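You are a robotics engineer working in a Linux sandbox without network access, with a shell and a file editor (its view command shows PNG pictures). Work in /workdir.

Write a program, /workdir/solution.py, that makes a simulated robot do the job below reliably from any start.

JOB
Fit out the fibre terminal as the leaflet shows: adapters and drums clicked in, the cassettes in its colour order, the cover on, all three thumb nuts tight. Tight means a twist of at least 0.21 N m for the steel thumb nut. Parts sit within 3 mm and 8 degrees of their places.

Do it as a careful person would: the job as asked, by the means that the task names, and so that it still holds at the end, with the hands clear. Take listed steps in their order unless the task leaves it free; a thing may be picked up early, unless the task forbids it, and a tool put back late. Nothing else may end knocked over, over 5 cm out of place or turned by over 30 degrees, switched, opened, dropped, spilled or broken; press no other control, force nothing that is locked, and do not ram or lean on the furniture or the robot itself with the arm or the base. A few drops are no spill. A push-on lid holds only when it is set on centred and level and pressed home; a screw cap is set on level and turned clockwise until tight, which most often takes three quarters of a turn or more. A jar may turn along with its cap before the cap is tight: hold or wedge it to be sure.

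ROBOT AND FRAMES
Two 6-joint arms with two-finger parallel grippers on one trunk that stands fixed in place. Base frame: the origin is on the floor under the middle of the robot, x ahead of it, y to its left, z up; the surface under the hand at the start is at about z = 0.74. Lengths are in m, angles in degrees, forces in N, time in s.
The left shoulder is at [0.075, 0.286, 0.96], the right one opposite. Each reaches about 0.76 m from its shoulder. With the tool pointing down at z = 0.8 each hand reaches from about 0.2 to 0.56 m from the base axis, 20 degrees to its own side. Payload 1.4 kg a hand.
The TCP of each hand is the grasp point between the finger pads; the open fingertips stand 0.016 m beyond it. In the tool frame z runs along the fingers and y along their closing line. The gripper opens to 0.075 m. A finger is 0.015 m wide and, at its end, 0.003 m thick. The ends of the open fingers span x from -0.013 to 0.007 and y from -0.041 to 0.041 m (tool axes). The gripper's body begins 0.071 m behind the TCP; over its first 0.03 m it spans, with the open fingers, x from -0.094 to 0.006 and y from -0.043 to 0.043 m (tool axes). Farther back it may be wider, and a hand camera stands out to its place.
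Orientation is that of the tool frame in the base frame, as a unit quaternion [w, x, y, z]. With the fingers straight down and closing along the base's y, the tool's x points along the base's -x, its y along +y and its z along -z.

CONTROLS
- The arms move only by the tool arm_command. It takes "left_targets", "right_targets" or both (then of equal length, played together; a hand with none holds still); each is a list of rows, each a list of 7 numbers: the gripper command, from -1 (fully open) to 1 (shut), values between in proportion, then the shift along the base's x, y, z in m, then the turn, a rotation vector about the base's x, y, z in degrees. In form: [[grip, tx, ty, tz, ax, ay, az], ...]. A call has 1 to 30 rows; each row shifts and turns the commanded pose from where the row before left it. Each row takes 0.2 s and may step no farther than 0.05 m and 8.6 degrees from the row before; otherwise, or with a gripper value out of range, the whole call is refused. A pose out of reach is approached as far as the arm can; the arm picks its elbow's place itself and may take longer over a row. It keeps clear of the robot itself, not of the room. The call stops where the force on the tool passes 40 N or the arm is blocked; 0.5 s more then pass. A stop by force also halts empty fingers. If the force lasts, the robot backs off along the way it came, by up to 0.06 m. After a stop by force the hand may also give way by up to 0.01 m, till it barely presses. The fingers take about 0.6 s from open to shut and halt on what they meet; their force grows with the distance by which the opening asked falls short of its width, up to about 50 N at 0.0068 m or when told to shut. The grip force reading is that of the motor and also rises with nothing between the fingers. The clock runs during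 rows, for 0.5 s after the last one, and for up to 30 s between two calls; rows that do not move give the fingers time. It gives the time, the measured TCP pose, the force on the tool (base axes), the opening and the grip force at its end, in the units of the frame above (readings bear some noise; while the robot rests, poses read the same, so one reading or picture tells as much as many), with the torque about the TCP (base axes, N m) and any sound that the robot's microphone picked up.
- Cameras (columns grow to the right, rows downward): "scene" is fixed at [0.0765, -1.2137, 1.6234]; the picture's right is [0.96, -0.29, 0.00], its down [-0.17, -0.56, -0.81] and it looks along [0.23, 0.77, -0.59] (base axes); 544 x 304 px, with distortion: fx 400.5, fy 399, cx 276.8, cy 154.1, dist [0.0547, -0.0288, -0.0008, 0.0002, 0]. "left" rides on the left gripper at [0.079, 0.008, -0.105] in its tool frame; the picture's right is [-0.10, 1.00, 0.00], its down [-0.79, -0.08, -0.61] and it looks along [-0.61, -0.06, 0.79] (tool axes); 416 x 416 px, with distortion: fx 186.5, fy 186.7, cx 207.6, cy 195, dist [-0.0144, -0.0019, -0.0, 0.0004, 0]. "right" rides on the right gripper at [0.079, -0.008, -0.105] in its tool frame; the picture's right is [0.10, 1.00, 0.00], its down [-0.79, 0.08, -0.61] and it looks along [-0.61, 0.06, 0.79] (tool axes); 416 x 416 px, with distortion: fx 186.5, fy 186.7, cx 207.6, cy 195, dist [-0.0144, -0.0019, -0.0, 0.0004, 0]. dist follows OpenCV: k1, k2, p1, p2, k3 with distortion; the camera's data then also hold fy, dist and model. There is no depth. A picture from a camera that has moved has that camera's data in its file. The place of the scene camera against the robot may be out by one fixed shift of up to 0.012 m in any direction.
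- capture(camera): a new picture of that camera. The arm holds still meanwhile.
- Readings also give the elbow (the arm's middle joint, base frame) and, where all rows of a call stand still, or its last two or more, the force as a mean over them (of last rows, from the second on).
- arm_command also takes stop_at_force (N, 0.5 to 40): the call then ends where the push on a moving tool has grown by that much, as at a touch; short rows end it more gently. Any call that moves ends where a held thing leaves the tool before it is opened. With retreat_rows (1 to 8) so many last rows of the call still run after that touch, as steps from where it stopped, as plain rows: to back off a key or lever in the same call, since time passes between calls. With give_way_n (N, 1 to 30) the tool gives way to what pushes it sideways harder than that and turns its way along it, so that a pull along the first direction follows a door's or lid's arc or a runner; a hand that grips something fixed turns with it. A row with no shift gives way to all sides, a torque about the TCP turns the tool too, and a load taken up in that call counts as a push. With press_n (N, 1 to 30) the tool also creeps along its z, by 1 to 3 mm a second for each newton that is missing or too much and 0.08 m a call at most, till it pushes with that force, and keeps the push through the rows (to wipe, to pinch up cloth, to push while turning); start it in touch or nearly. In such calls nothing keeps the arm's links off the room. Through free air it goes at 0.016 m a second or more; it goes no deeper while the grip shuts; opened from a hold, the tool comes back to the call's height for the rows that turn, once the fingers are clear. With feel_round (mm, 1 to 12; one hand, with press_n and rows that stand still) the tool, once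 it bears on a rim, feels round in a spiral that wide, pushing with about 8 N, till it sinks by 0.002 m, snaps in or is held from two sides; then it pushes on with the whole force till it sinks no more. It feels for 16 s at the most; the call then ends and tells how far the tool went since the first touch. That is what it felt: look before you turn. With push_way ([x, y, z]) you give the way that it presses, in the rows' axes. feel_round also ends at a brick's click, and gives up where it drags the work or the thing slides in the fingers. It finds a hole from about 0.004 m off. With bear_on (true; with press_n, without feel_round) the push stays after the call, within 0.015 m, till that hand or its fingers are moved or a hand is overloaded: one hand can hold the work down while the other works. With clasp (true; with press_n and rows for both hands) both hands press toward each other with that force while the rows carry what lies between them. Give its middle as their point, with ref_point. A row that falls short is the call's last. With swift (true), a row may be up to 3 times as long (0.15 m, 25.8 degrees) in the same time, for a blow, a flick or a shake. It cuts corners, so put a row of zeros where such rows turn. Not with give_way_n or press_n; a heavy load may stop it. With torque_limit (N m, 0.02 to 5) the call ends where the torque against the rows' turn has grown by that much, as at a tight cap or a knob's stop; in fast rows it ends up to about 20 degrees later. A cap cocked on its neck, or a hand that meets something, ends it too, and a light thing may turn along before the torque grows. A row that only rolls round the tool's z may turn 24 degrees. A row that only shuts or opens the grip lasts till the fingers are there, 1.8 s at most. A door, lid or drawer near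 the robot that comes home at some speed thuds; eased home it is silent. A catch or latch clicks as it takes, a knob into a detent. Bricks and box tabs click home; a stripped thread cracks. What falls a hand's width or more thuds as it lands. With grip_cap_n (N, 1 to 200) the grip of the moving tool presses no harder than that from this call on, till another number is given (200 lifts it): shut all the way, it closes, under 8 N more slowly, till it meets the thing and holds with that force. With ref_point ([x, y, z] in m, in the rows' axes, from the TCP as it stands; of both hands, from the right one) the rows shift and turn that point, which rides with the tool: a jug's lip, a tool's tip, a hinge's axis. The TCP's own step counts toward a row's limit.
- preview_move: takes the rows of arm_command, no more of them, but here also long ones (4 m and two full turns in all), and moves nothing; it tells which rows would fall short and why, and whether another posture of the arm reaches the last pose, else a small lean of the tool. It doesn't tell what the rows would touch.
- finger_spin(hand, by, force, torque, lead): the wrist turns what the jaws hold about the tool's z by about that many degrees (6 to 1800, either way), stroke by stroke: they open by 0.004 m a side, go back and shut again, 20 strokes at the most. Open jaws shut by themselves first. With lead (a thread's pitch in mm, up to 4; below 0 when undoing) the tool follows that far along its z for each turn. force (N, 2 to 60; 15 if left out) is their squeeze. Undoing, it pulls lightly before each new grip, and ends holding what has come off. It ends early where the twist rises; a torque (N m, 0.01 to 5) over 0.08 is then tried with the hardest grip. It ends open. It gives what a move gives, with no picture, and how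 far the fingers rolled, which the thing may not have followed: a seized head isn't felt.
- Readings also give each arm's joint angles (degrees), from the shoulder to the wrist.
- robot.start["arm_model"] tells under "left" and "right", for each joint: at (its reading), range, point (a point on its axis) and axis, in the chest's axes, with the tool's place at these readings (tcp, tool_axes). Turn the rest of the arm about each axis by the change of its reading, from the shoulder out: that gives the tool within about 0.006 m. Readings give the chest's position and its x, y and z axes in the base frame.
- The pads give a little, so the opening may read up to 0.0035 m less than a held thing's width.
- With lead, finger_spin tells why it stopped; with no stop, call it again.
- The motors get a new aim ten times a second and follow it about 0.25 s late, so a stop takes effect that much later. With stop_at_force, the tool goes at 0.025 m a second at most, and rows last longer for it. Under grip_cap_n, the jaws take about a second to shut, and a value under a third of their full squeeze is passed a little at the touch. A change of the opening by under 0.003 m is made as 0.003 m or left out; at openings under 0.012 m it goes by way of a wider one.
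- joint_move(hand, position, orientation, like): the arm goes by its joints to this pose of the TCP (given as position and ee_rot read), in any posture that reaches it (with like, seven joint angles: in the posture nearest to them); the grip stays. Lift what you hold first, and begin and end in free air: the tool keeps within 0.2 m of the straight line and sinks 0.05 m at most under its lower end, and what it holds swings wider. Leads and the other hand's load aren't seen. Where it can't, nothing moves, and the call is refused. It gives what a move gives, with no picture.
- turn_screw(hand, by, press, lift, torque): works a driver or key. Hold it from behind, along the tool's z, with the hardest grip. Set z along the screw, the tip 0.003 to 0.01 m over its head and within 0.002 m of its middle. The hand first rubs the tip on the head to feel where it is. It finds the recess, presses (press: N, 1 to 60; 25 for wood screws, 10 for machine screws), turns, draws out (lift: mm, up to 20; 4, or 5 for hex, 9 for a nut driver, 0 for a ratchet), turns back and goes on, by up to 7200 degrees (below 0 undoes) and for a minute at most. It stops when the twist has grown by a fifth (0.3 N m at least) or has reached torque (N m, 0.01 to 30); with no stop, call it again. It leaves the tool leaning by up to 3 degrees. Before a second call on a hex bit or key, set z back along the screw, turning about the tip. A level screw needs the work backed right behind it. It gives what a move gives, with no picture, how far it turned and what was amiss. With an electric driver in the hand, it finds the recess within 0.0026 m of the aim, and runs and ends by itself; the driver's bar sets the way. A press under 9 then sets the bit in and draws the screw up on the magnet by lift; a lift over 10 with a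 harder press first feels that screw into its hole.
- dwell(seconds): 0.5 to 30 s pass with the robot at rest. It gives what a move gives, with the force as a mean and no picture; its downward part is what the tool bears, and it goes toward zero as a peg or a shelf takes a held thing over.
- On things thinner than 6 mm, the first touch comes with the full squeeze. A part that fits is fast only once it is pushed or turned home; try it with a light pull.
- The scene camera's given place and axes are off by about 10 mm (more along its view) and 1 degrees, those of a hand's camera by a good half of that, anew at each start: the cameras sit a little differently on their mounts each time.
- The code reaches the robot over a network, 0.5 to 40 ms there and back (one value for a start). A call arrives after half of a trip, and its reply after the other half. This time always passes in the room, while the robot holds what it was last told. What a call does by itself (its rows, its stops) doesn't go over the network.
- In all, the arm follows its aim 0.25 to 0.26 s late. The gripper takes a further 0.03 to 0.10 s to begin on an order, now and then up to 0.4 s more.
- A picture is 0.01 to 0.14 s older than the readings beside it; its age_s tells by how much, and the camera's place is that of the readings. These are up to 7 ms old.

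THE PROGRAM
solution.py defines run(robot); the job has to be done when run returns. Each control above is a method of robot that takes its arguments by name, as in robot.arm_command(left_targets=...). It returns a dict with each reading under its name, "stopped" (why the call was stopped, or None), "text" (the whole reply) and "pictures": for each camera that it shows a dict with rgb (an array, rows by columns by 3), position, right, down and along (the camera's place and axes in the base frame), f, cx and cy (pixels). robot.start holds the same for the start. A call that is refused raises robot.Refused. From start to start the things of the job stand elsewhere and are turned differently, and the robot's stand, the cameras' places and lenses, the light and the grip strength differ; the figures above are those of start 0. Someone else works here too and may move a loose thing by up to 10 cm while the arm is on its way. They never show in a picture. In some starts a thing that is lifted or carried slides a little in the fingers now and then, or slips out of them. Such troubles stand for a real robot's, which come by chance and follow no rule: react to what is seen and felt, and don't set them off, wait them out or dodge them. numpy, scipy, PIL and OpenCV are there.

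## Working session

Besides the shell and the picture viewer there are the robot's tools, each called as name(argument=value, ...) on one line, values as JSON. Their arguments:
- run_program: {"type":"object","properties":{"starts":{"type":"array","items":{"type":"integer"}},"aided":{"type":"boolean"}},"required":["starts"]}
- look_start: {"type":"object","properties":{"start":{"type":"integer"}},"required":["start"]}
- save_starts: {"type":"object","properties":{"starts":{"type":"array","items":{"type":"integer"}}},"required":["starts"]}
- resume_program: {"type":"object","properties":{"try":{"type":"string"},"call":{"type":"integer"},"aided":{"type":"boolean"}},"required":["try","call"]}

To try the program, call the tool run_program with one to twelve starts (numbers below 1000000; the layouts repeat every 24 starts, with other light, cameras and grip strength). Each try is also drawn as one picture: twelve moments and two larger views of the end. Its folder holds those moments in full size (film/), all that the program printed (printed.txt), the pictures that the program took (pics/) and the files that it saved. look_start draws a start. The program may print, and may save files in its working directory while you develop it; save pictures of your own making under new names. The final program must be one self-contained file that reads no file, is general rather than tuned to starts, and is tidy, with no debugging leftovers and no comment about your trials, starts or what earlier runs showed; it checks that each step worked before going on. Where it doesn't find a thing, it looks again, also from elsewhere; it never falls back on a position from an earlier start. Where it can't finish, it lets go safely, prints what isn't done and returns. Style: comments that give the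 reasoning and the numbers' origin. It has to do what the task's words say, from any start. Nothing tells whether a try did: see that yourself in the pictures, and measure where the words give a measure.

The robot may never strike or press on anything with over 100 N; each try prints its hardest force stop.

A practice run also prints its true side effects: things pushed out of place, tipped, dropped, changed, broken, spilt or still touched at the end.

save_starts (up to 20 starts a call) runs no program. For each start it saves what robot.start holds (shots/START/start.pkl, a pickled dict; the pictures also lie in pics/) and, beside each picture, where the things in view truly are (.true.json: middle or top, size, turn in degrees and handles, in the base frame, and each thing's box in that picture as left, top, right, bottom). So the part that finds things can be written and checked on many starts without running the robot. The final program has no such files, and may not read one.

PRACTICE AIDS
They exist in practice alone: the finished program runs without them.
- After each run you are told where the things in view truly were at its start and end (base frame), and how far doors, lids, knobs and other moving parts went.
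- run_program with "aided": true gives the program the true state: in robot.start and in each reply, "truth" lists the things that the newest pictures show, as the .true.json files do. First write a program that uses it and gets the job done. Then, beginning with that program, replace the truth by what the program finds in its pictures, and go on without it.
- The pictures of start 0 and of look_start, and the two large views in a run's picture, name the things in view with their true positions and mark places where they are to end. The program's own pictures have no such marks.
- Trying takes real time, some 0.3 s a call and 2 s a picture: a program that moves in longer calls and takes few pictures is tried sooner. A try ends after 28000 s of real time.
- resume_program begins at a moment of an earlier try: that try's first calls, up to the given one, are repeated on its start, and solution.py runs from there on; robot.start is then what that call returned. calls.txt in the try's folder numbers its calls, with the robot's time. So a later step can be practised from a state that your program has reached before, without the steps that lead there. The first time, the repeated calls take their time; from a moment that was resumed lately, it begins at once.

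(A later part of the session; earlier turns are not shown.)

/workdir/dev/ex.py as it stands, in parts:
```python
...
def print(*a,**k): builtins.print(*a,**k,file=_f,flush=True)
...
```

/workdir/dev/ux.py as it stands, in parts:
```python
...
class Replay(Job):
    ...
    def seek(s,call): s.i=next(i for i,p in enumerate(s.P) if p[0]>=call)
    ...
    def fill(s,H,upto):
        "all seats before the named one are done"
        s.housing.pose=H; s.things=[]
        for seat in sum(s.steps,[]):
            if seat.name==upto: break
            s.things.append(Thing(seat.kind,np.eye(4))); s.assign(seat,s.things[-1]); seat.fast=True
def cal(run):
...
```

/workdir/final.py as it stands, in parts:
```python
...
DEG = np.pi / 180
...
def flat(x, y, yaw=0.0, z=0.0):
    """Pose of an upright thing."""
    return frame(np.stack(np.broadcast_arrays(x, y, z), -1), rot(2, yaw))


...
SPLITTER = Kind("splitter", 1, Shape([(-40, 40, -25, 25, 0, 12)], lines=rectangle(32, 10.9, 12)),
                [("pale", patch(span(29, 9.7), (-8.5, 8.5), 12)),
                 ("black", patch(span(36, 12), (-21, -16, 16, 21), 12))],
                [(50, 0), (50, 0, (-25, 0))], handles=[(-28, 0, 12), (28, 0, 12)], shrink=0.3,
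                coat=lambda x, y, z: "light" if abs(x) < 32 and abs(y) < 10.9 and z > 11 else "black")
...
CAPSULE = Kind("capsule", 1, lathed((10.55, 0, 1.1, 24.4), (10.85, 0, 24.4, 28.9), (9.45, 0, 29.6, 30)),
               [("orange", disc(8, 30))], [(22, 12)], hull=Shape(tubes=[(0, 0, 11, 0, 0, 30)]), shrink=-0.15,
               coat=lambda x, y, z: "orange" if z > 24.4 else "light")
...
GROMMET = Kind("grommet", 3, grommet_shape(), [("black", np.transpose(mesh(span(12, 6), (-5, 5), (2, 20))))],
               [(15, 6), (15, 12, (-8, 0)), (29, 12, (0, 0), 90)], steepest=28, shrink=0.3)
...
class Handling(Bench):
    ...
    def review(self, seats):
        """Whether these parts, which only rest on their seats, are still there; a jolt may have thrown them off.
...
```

```bash
cd /workdir/dev; export OMP_NUM_THREADS=1; cat > /tmp/g7.py <<'E'
from ux import *
import io,traceback
j=cal('035_start417'); DEV.f=io.StringIO()
j.fill(flat(480,-72,25*DEG),'grommet 3'); j.seek(1405)
for start in (1405,1488,1748):
    j.fill(flat(480,-72,25*DEG),'grommet 3'); j.seek(start); DEV.f=io.StringIO()
    try: print(start,j.review([t.seat for t in j.things if t.seat and t.kind in (SPLITTER, CAPSULE, GROMMET)]))
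    except Trouble as e: print('trouble',e)
    print(''.join(l+'\n' for l in DEV.f.getvalue().splitlines() if 'INSPECT' in l or 'housing' in l)[:1800])
E
PYTHONPATH=.:$PYTHONPATH python /tmp/g7.py; cd ..; cp final.py solution.py; cp final.py versions/v3.py; rm -rf versions/src_v3; cp -r src versions/src_v3; python -c "import solution"
```

```text
1405 True
[2156s c1405 p-1] housing [-0.5 -2.2 -5.1 -0.4  0.5 -1.1] 0.53
[2156s c1405 p-1] housing [-0.5 -2.3 -5.1 -0.4  0.5 -1.1] 0.53
[2156s c1405 p-1] housing [-0.5 -2.2 -5.1 -0.4  0.5 -1.1] 0.53
[2156s c1405 p-1] housing [-0.5 -2.3 -5.1 -0.4  0.5 -1.1] 0.53
[2156s c1405 p-1] housing [-0.5 -2.2 -5.1 -0.4  0.5 -1.1] 0.53
[2156s c1405 p-1] housing [-0.5 -2.3 -5.1 -0.4  0.5 -1.1] 0.53
[2156s c1405 p-1] housing [-0.5 -2.2 -5.1 -0.4  0.5 -1.1] 0.53
[2156s c1405 p-1] housing [-0.5 -2.3 -5.1 -0.4  0.5 -1.1] 0.53
[2163s c1412 p-1] housing [-1.2 -2.5 -4.7 -0.3  0.8 -1. ] 0.62
[2163s c1412 p-1] housing [-1.2 -2.5 -4.7 -0.3  0.8 -1. ] 0.62
[2163s c1412 p-1] housing [-1.2 -2.5 -4.7 -0.3  0.8 -1. ] 0.62
[2163s c1412 p-1] housing [-1.2 -2.5 -4.7 -0.3  0.8 -1. ] 0.62
[2163s c1412 p-1] housing [-1.2 -2.5 -4.7 -0.3  0.8 -1. ] 0.62
[2163s c1412 p-1] housing [-1.2 -2.5 -4.7 -0.3  0.8 -1. ] 0.62
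[2163s c1412 p-1] housing [-1.2 -2.5 -4.7 -0.3  0.8 -1. ] 0.62
[2163s c1412 p-1] housing [-1.2 -2.5 -4.7 -0.3  0.8 -1. ] 0.62
[2167s c1415 p-1] housing [-1.5 -2.3 -1.1  0.7  0.1 -0.8] 0.78
[2167s c1415 p-1] INSPECT splitter [ 0.   0.  -0.2  0.2  0.9  0.3] 0.96
[2167s c1415 p-1] housing [ 0.   0.1 -0.9  0.5  0.   0. ] 0.8
[2167s c1415 p-1] INSPECT capsule [ 0.  -0.   0.5 -0.1  0.  -0. ] 0.67
[2167s c1415 p-1] housing [ 0.  -0.  -0.9  0.5  0.   0. ] 0.8
[2167s c1415 p-1] INSPECT grommet 1 [ 0.  -0.   1.1 -1.4 -0.2 -0.1] 0.83
[2167s c1415 p-1] housing [-0.   0.  -0.9  0.5  0.  -0. ] 0.8
[2167s c1415 p-1] INSPECT grommet 2 [ 0.  -0.2  2.7 -2.5 -0.7 -0.1] 0.8

1488 True
[2317s c1488 p-1] housing [-1.   0.  -1.  -0.1  0.1 -0.9] 0.85
[2317s c1488 p-1] INSPECT splitter [-0.  -0.1 -1.  -0.1  0.1 -0.1] 0.78
[2317s c1488 p-1] housing [ 0.  -0.  -1.  -0.   0.1  0. ] 0.85
[2317s c1488 p-1] INSPECT capsule [ 0.1  0.   1.  -0.1  0.9 -0. ] 0.66
[2317s c1488 p-1] housing [-0.   0.  -1.  -0.   0.1 -0. ] 0.85
[2317s c1488 p-1] INSPECT grommet 1 [-0.1  0.  -0.7 -0.3 -0.5 -0. ] 0.8
[2317s c1488 p-1] housing [ 0.  -0.  -1.  -0.   0.1  0. ] 0.85
[2317s c1488 p-1] INSPECT grommet 2 [-0.  -0.  -0.9 -0.5 -0.1  0. ] 0.79

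trouble the housing is not where it was
[2785s c1748 p-1] housing [  1.7   1.4 -10.2   0.1  -3.   -1.5] 0.4
[2785s c1748 p-1] housing [  0.9 -25.2 -10.4   1.7  -2.8  -1.4] 0.51
[2785s c1748 p-1] housing [  1.7   1.4 -10.2   0.1  -3.   -1.5] 0.4
[2785s c1748 p-1] housing [  0.9 -25.2 -10.4   1.7  -2.8  -1.4] 0.51
[2785s c1748 p-1] housing [  1.7   1.4 -10.2   0.1  -3.   -1.5] 0.4
[2785s c1748 p-1] housing [  0.9 -25.2 -10.4   1.7  -2.8  -1.4] 0.51
[2785s c1748 p-1] housing [  1.7   1.4 -10.2   0.1  -3.   -1.5] 0.4
[2785s c1748 p-1] housing [  0.9 -25.2 -10.4   1.7  -2.8  -1.4] 0.51
[2790s c1751 p-1] housing [-4.8  0.6 -1.7  0.3 -1.9 -1.5] 0.49
[2790s c1751 p-1] housing [ -8.4 -24.2   3.7   4.8  -1.1   2.2] 0.42
[2790s c1751 p-1] housing [-4.8  0.6 -1.7  0.3 -1.9 -1.5] 0.49
[2790s c1751 p-1] housing [ -8.4 -24.2   3.7   4.8  -1.1   2.2] 0.42
[2790s c1751 p-1] housing [-4.8  0.6 -1.7  0.3 -1.9 -1.5] 0.49
[2790s c1751 p-1] housing [ -8.4 -24.2   3.7   4.8  -1.1   2.2] 0.42
[2790s c1751 p-1] housing [-4.8  0.6 -1.7  0.3 -1.9 -1.5] 0.49
[2790s c1751 p-1] housing [ -8.4 -24.2   3.7   4.8  -1.1   2.2] 0.42
[2792s c1754 p-1] housing [-3.2  9.2 -2.1  0.4  0.5 -1.8] 0.47
[2792s c1754 p-1] housing [ -4.1 -25.3  -2.1   0.4   0.3  -1.8] 0.49
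[2792s c1754 p-1] housing [-3.2  9.2 -2.1  0.4  0.5 -1.8] 0.47
[2792s c1754 p-1] housing [ -4.1 -25.3  -2.1   0.4   0.3  -1.8] 0.49
[2792s c1754 p-1] housing [-3.2  9.2 -2.1  0.4  0.5 -1.8] 0.47
[2792s c1754 p-1] housing [ -4.1 -25.3  -2.1   0.4   0.3  -1.8] 0.49
[2792s c1754 p-1] housing [-3.2  9.2 -2.1  0.4  0.5 -1.8] 0.47
[2792s c1754 p-1] housing [ -4.1 -25.3  -2.1   0.4   0.3  -1.8] 0.49
[2796s c1757 p-1] housing [-10.   -3.6   0.    0.    0.   -1.5] 0.0
[2796s c1757 p-1] housing [-33.2 -12.1   0.    0.    0.   -6. ] 0.0
[2798s c1760 p-1] housing [-19.9  -7.3   0.    0.    0.   -3
```

```bash
cd /workdir/runs; for d in 035_start*; do echo $d $(stat -c %y $d/calls.txt | cut -c12-19) $(ls $d/pics | wc -l) $(tail -1 $d/calls.txt | cut -c1-30) $(stat -c %y $d/pics/000_left.png | cut -c12-19); done
```

```text
035_start408 00:00:00 536 1486 2290.5 s arm_command 00:00:00
035_start409 00:00:00 566 1590 2396.2 s arm_command 00:00:00
035_start410 00:00:00 536 1505 2305.9 s arm_command 00:00:00
035_start411 00:00:00 484 1358 2177.1 s arm_command 00:00:00
035_start412 00:00:00 512 1451 2287.5 s arm_command 00:00:00
035_start413 00:00:00 514 1460 2327.4 s arm_command 00:00:00
035_start414 00:00:00 558 1601 2591.4 s arm_command 00:00:00
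035_start415 00:00:00 852 2394 3685.2 s arm_command 00:00:00
035_start416 00:00:00 476 1343 2143.8 s arm_command 00:00:00
035_start417 00:00:00 836 1999 3202.0 s arm_command 00:00:00
035_start418 00:00:00 572 1565 2498.4 s arm_command 00:00:00
035_start419 00:00:00 564 1655 2548.5 s arm_command 00:00:00
```

run_program(starts=[420,421,422,423])

```text
start 420: the program ran to its end; ended at 2934 s after 1894 calls; force stops 0; side effects: none; picture: runs/036_start420/film.png
truly, at the start (base frame, m): terminal housing middle [0.572, 0.006, 0.777], turned -175.0 degrees; splitter cartridge middle [0.433, 0.335, 0.746], turned -87.0 degrees; blue splice cassette middle [0.457, 0.497, 0.744], turned 101.0 degrees; orange splice cassette middle [0.689, 0.227, 0.744], turned -104.0 degrees; green splice cassette middle [0.563, 0.235, 0.744], turned -114.0 degrees; brown splice cassette middle [0.801, 0.289, 0.744], turned 76.0 degrees; desiccant capsule middle [0.421, -0.239, 0.755], turned 62.0 degrees; cable grommet middle [0.627, -0.163, 0.751], turned 169.0 degrees; cable grommet middle [0.459, -0.201, 0.751], turned 180.0 degrees; cable grommet middle [0.362, -0.315, 0.751], turned 179.0 degrees; clear cover middle [0.6, -0.325, 0.768], turned -87.0 degrees; single adapter middle [0.394, 0.184, 0.753], turned -90.0 degrees; twin adapter middle [0.399, 0.232, 0.753], turned -98.0 degrees; twin adapter middle [0.456, 0.18, 0.745], turned -86.0 degrees; twin adapter middle [0.395, 0.092, 0.753], turned -90.0 degrees; twin adapter middle [0.395, 0.003, 0.75], turned -88.0 degrees
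truly, at the end (base frame, m): terminal housing middle [0.526, 0.028, 0.777], turned -93.0 degrees; splitter cartridge middle [0.569, -0.037, 0.756], turned -93.0 degrees; blue splice cassette middle [0.576, 0.08, 0.748], turned 86.0 degrees; orange splice cassette middle [0.576, 0.08, 0.757], turned -94.0 degrees; green splice cassette middle [0.576, 0.08, 0.766], turned 86.0 degrees; brown splice cassette middle [0.576, 0.08, 0.775], turned 86.0 degrees; desiccant capsule middle [0.518, 0.028, 0.759], turned 102.0 degrees; cable grommet middle [0.423, 0.034, 0.763], turned -93.0 degrees; cable grommet middle [0.419, -0.036, 0.763], turned -93.0 degrees; cable grommet middle [0.427, 0.104, 0.763], turned 87.0 degrees; clear cover middle [0.527, 0.027, 0.802], turned 87.0 degrees; single adapter middle [0.476, 0.107, 0.763], turned 87.0 degrees; twin adapter middle [0.474, 0.076, 0.763], turned 87.0 degrees; twin adapter middle [0.472, 0.038, 0.763], turned 87.0 degrees; twin adapter middle [0.469, 0.0, 0.763], turned 87.0 degrees; twin adapter middle [0.467, -0.038, 0.763], turned 87.0 degrees
Setback: the stack nut does not take its thread
Setback: the cover cannot be taken as planned
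Setback: the cover is not where it was
The terminal is fitted out.

start 421: the program ran to its end; ended at 2689 s after 1783 calls; force stops 0; side effects: none; picture: runs/036_start421/film.png
truly, at the start (base frame, m): terminal housing middle [0.623, 0.038, 0.777], turned -104.0 degrees; splitter cartridge middle [0.56, 0.291, 0.746], turned 48.0 degrees; blue splice cassette middle [0.618, 0.472, 0.744], turned -96.0 degrees; orange splice cassette middle [0.704, 0.266, 0.744], turned -105.0 degrees; green splice cassette middle [0.488, 0.521, 0.744], turned -156.0 degrees; brown splice cassette middle [0.767, 0.453, 0.744], turned 36.0 degrees; desiccant capsule middle [0.602, -0.166, 0.755], turned -42.0 degrees; cable grommet middle [0.395, 0.068, 0.751], turned 165.0 degrees; cable grommet middle [0.455, -0.107, 0.751], turned -33.0 degrees; cable grommet middle [0.453, -0.447, 0.751], turned 62.0 degrees; clear cover middle [0.725, -0.347, 0.768], turned 169.0 degrees; single adapter middle [0.445, 0.183, 0.753], turned -90.0 degrees; twin adapter middle [0.445, 0.279, 0.753], turned -90.0 degrees; twin adapter middle [0.445, 0.228, 0.753], turned -90.0 degrees; twin adapter middle [0.445, 0.142, 0.753], turned -90.0 degrees; twin adapter middle [0.445, 0.091, 0.753], turned -90.0 degrees
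truly, at the end (base frame, m): terminal housing middle [0.507, 0.477, 0.777], turned -66.0 degrees; splitter cartridge middle [0.575, 0.44, 0.756], turned 114.0 degrees; blue splice cassette middle [0.527, 0.546, 0.748], turned 114.0 degrees; orange splice cassette middle [0.528, 0.546, 0.757], turned 114.0 degrees; green splice cassette middle [0.528, 0.546, 0.766], turned 114.0 degrees; brown splice cassette middle [0.528, 0.546, 0.775], turned -66.0 degrees; desiccant capsule middle [0.5, 0.474, 0.759], turned -62.0 degrees; cable grommet middle [0.384, 0.499, 0.763], turned 114.0 degrees; cable grommet middle [0.441, 0.371, 0.763], turned 114.0 degrees; clear cover middle [0.506, 0.478, 0.802], turned 114.0 degrees; single adapter middle [0.426, 0.524, 0.763], turned -66.0 degrees; twin adapter middle [0.485, 0.391, 0.763], turned -66.0 degrees; twin adapter middle [0.454, 0.461, 0.763], turned 114.0 degrees; twin adapter middle [0.439, 0.495, 0.763], turned 114.0 degrees; twin adapter middle [0.47, 0.426, 0.763], turned -66.0 degrees; slack drum middle [0.475, 0.53, 0.755], turned -25.0 degrees
The terminal is fitted out.

start 422: the program ran to its end; ended at 3369 s after 2009 calls; force stops 0; side effects: ft nut on the floor; picture: runs/036_start422/film.png
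truly, at the start (base frame, m): terminal housing middle [0.524, 0.016, 0.777], turned -84.0 degrees; splitter cartridge middle [0.483, 0.343, 0.746], turned 84.0 degrees; blue splice cassette middle [0.622, 0.451, 0.744], turned 16.0 degrees; orange splice cassette middle [0.61, 0.217, 0.744], turned 0.0 degrees; green splice cassette middle [0.467, 0.233, 0.744], turned 172.0 degrees; brown splice cassette middle [0.775, 0.33, 0.744], turned 89.0 degrees; desiccant capsule middle [0.346, -0.234, 0.755], turned -97.0 degrees; cable grommet middle [0.301, -0.165, 0.751], turned -7.0 degrees; cable grommet middle [0.647, -0.155, 0.751], turned -166.0 degrees; cable grommet middle [0.363, -0.329, 0.751], turned 79.0 degrees; clear cover middle [0.539, -0.408, 0.768], turned 78.0 degrees; single adapter middle [0.342, 0.134, 0.753], turned -90.0 degrees; twin adapter middle [0.338, 0.232, 0.753], turned -88.0 degrees; twin adapter middle [0.345, 0.178, 0.753], turned -90.0 degrees; twin adapter middle [0.345, 0.092, 0.753], turned -90.0 degrees; twin adapter middle [0.358, -0.045, 0.745], turned -117.0 degrees
truly, at the end (base frame, m): terminal housing middle [0.517, 0.217, 0.777], turned -75.0 degrees; splitter cartridge middle [0.579, 0.169, 0.756], turned -75.0 degrees; blue splice cassette middle [0.549, 0.282, 0.748], turned -75.0 degrees; green splice cassette middle [0.549, 0.282, 0.766], turned 105.0 degrees; brown splice cassette middle [0.549, 0.282, 0.775], turned -75.0 degrees; desiccant capsule middle [0.51, 0.215, 0.759], turned -154.0 degrees; cable grommet middle [0.436, 0.123, 0.763], turned 105.0 degrees; cable grommet middle [0.4, 0.258, 0.763], turned -75.0 degrees; cable grommet middle [0.418, 0.19, 0.763], turned 105.0 degrees; clear cover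 middle [0.517, 0.217, 0.802], turned -75.0 degrees; single adapter middle [0.445, 0.276, 0.763], turned -75.0 degrees; twin adapter middle [0.472, 0.172, 0.763], turned -75.0 degrees; twin adapter middle [0.463, 0.209, 0.763], turned -75.0 degrees; twin adapter middle [0.453, 0.246, 0.763], turned -75.0 degrees; twin adapter middle [0.482, 0.136, 0.763], turned -76.0 degrees; slack drum middle [0.525, 0.155, 0.755], turned -75.0 degrees
Setback: the capsule is not where it was
Setback: the thumb nut has left the fingers
Setback: the thumb nut is not to be seen
Setback: the thumb nut was not gripped properly
Setback: the thumb nut is not where it was
Setback: the thumb nut is not where it was
Setback: the thumb nut is not where it was
Setback: the thumb nut was not gripped properly
Setback: the thumb nut is not to be seen
Setback: the thumb nut is out of reach
Setback: the thumb nut was not gripped properly
Setback: the thumb nut was not gripped properly
Setback: the thumb nut is not to be seen
Not done: left cover nut

start 423: the program ran to its end; ended at 2194 s after 1428 calls; force stops 0; side effects: none; picture: runs/036_start423/film.png
truly, at the start (base frame, m): terminal housing middle [0.553, -0.064, 0.777], turned -98.0 degrees; splitter cartridge middle [0.316, 0.261, 0.746], turned -175.0 degrees; blue splice cassette middle [0.582, 0.319, 0.744], turned -109.0 degrees; orange splice cassette middle [0.444, 0.239, 0.744], turned 75.0 degrees; green splice cassette middle [0.566, 0.161, 0.744], turned -96.0 degrees; brown splice cassette middle [0.745, 0.198, 0.744], turned 154.0 degrees; desiccant capsule middle [0.308, -0.406, 0.755], turned -137.0 degrees; cable grommet middle [0.383, -0.137, 0.751], turned 20.0 degrees; cable grommet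 middle [0.358, -0.42, 0.751], turned 26.0 degrees; cable grommet middle [0.387, -0.507, 0.751], turned -15.0 degrees; clear cover middle [0.553, -0.413, 0.768], turned 82.0 degrees; single adapter middle [0.337, 0.086, 0.753], turned -90.0 degrees; twin adapter middle [0.407, 0.126, 0.745], turned -87.0 degrees; twin adapter middle [0.344, 0.142, 0.753], turned -93.0 degrees; twin adapter middle [0.361, -0.077, 0.745], turned -63.0 degrees; twin adapter middle [0.346, 0.008, 0.753], turned -99.0 degrees
truly, at the end (base frame, m): terminal housing middle [0.487, -0.102, 0.777], turned -78.0 degrees; splitter cartridge middle [0.546, -0.153, 0.756], turned -78.0 degrees; blue splice cassette middle [0.521, -0.038, 0.748], turned -77.0 degrees; orange splice cassette middle [0.521, -0.038, 0.757], turned -78.0 degrees; green splice cassette middle [0.522, -0.038, 0.766], turned -78.0 degrees; brown splice cassette middle [0.521, -0.038, 0.775], turned 102.0 degrees; desiccant capsule middle [0.479, -0.104, 0.759], turned -61.0 degrees; cable grommet middle [0.386, -0.124, 0.763], turned 102.0 degrees; cable grommet middle [0.371, -0.056, 0.763], turned 102.0 degrees; cable grommet middle [0.401, -0.193, 0.763], turned -78.0 degrees; clear cover middle [0.488, -0.102, 0.802], turned -78.0 degrees; single adapter middle [0.417, -0.039, 0.763], turned -77.0 degrees; twin adapter middle [0.424, -0.07, 0.763], turned -78.0 degrees; twin adapter middle [0.448, -0.182, 0.763], turned -78.0 degrees; twin adapter middle [0.432, -0.107, 0.763], turned -78.0 degrees; twin adapter middle [0.44, -0.144, 0.763], turned -77.0 degrees
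Setback: the orange cassette cannot be fitted as it is held
Setback: the grommet is not where it was
The terminal is fitted out.
```

```bash
cd /workdir; cmp solution.py versions/v3.py && echo same; ls runs | tail -5; cat runs/036_start422/printed.txt; ls runs/036_start422; tail -3 runs/036_start422/calls.txt
```

```text
same
035_start419
036_start420
036_start421
036_start422
036_start423
Setback: the capsule is not where it was
Setback: the thumb nut has left the fingers
Setback: the thumb nut is not to be seen
Setback: the thumb nut was not gripped properly
Setback: the thumb nut is not where it was
Setback: the thumb nut is not where it was
Setback: the thumb nut is not where it was
Setback: the thumb nut was not gripped properly
Setback: the thumb nut is not to be seen
Setback: the thumb nut is out of reach
Setback: the thumb nut was not gripped properly
Setback: the thumb nut was not gripped properly
Setback: the thumb nut is not to be seen
Not done: left cover nut
calls.txt
film
film.png
pics
printed.txt
solution.py
2007 3363.6 s dwell
2008 3363.6 s capture
2009 3368.7 s arm_command
```

View /workdir/runs/036_start422/film.png

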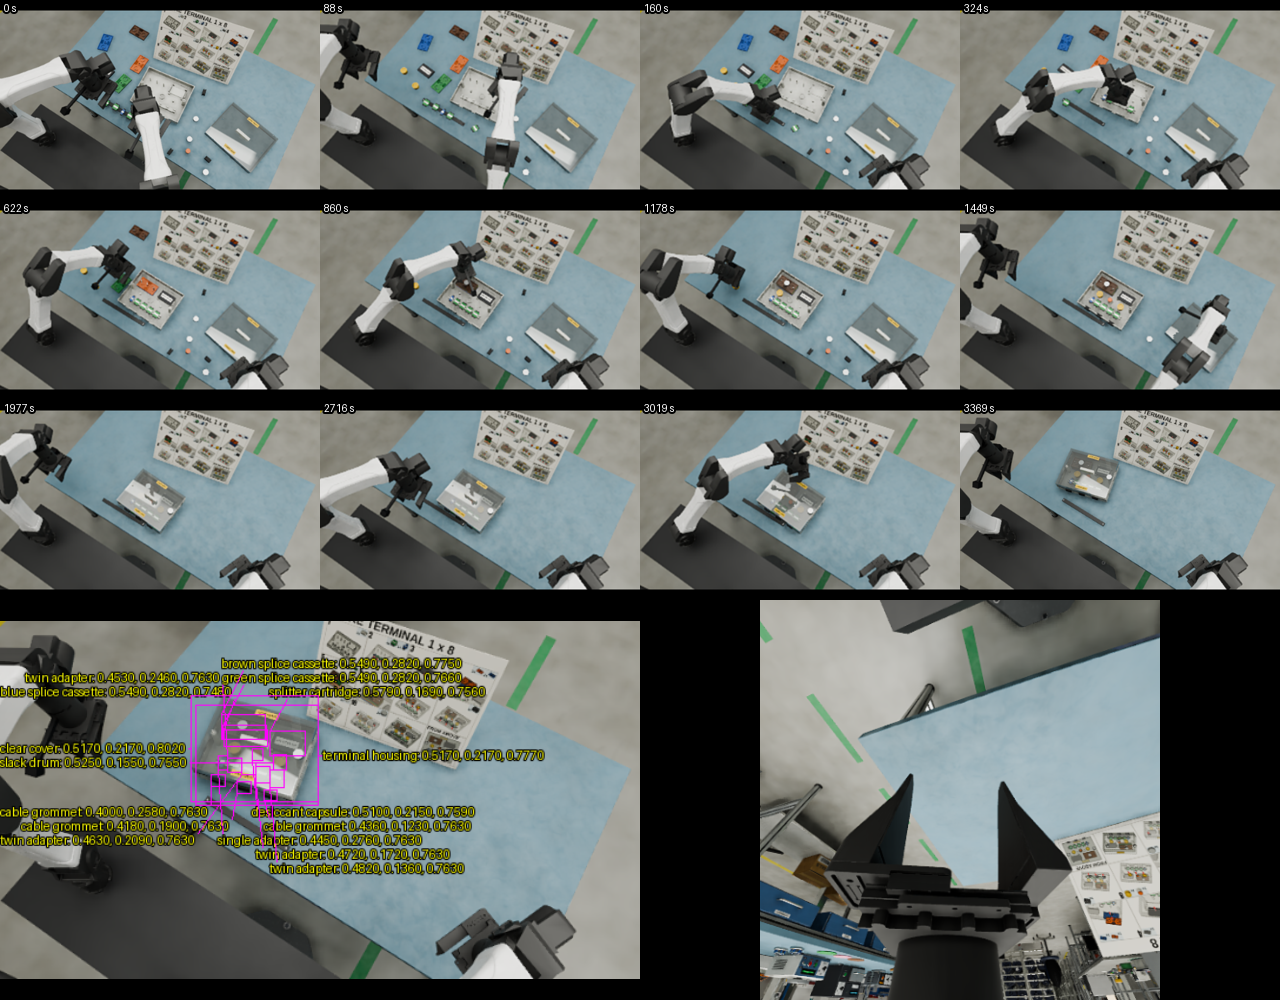

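```bash
cd /workdir; stat -c '%y %n' runs/036_start42*/ runs/036_start422/* | head -12; cat dev/cs.py | head -30; ls runs/036_start422/film; cd dev; export OMP_NUM_THREADS=1; PYTHONPATH=.:$PYTHONPATH python cs.py 036_start422 1800 2010 max=40 n=8
```

```text
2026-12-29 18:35:55.641088494 +0000 runs/036_start420/
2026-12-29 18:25:22.373061783 +0000 runs/036_start421/
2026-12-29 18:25:06.389061109 +0000 runs/036_start422/
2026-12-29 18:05:10.813010682 +0000 runs/036_start423/
1970-01-01 00:00:00.000000000 +0000 runs/036_start422/calls.txt
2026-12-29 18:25:05.841061086 +0000 runs/036_start422/film
1970-01-01 00:00:00.000000000 +0000 runs/036_start422/film.png
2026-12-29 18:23:14.813616878 +0000 runs/036_start422/pics
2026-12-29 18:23:20.296675330 +0000 runs/036_start422/printed.txt
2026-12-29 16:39:56.758351717 +0000 runs/036_start422/solution.py
"contact sheet of a run without logs: python cs.py RUN t0 t1 [step] [size] [n]   or   RUN c c1 c2 ..."
import sys,glob,os,cv2,numpy as np,json
run=sys.argv[1]; d=f'/workdir/runs/{run}'
T={int(l.split()[0]):float(l.split()[1]) for l in open(d+'/calls.txt') if l[0].isdigit()}
P=sorted((int(os.path.basename(f).split('_')[0]),f) for f in glob.glob(d+'/pics/*t.png'))[2:]
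C=[int(l.split()[0]) for l in open(d+'/calls.txt') if l.split()[-1]=='capture']; P=[(c,f) for c,(_,f) in zip(C,P)]
o=dict(a.split('=') for a in sys.argv if '=' in a); A=[a for a in sys.argv[2:] if '=' not in a]
if A[0]=='c': sel=[p for p in P if p[0] in map(int,A[1:])]
else: sel=[p for p in P if float(A[0])<=T.get(p[0],0)<=float(A[1])][::int(o.get('step',1))]
s=int(o.get('s',260)); n=int(o.get('n',6)); ims=[]
for c,f in sel[:int(o.get('max',30))]:
    im=cv2.imread(f)
    if 'crop' in o: x,y,w=map(int,o['crop'].split(',')); im=im[y:y+w,x:x+w]
    im=cv2.resize(im,(s,s),interpolation=cv2.INTER_AREA if s<im.shape[0] else cv2.INTER_CUBIC); cv2.putText(im,f'{c} {T[c]:.0f}s {os.path.basename(f).split("_")[1][0]}',(2,13),0,.45,(0,255,255),1,cv2.LINE_AA); ims.append(im)
print(len(sel),'pictures')
while len(ims)%n: ims.append(ims[0]*0)
cv2.imwrite('/workdir/v/a.png',np.vstack([np.hstack(ims[i:i+n]) for i in range(0,len(ims),n)]))
00_0s.png
01_88s.png
02_160s.png
03_324s.png
04_622s.png
05_860s.png
06_1178s.png
07_1449s.png
08_1977s.png
09_2716s.png
10_3019s.png
11_3369s.png
32 pictures
```

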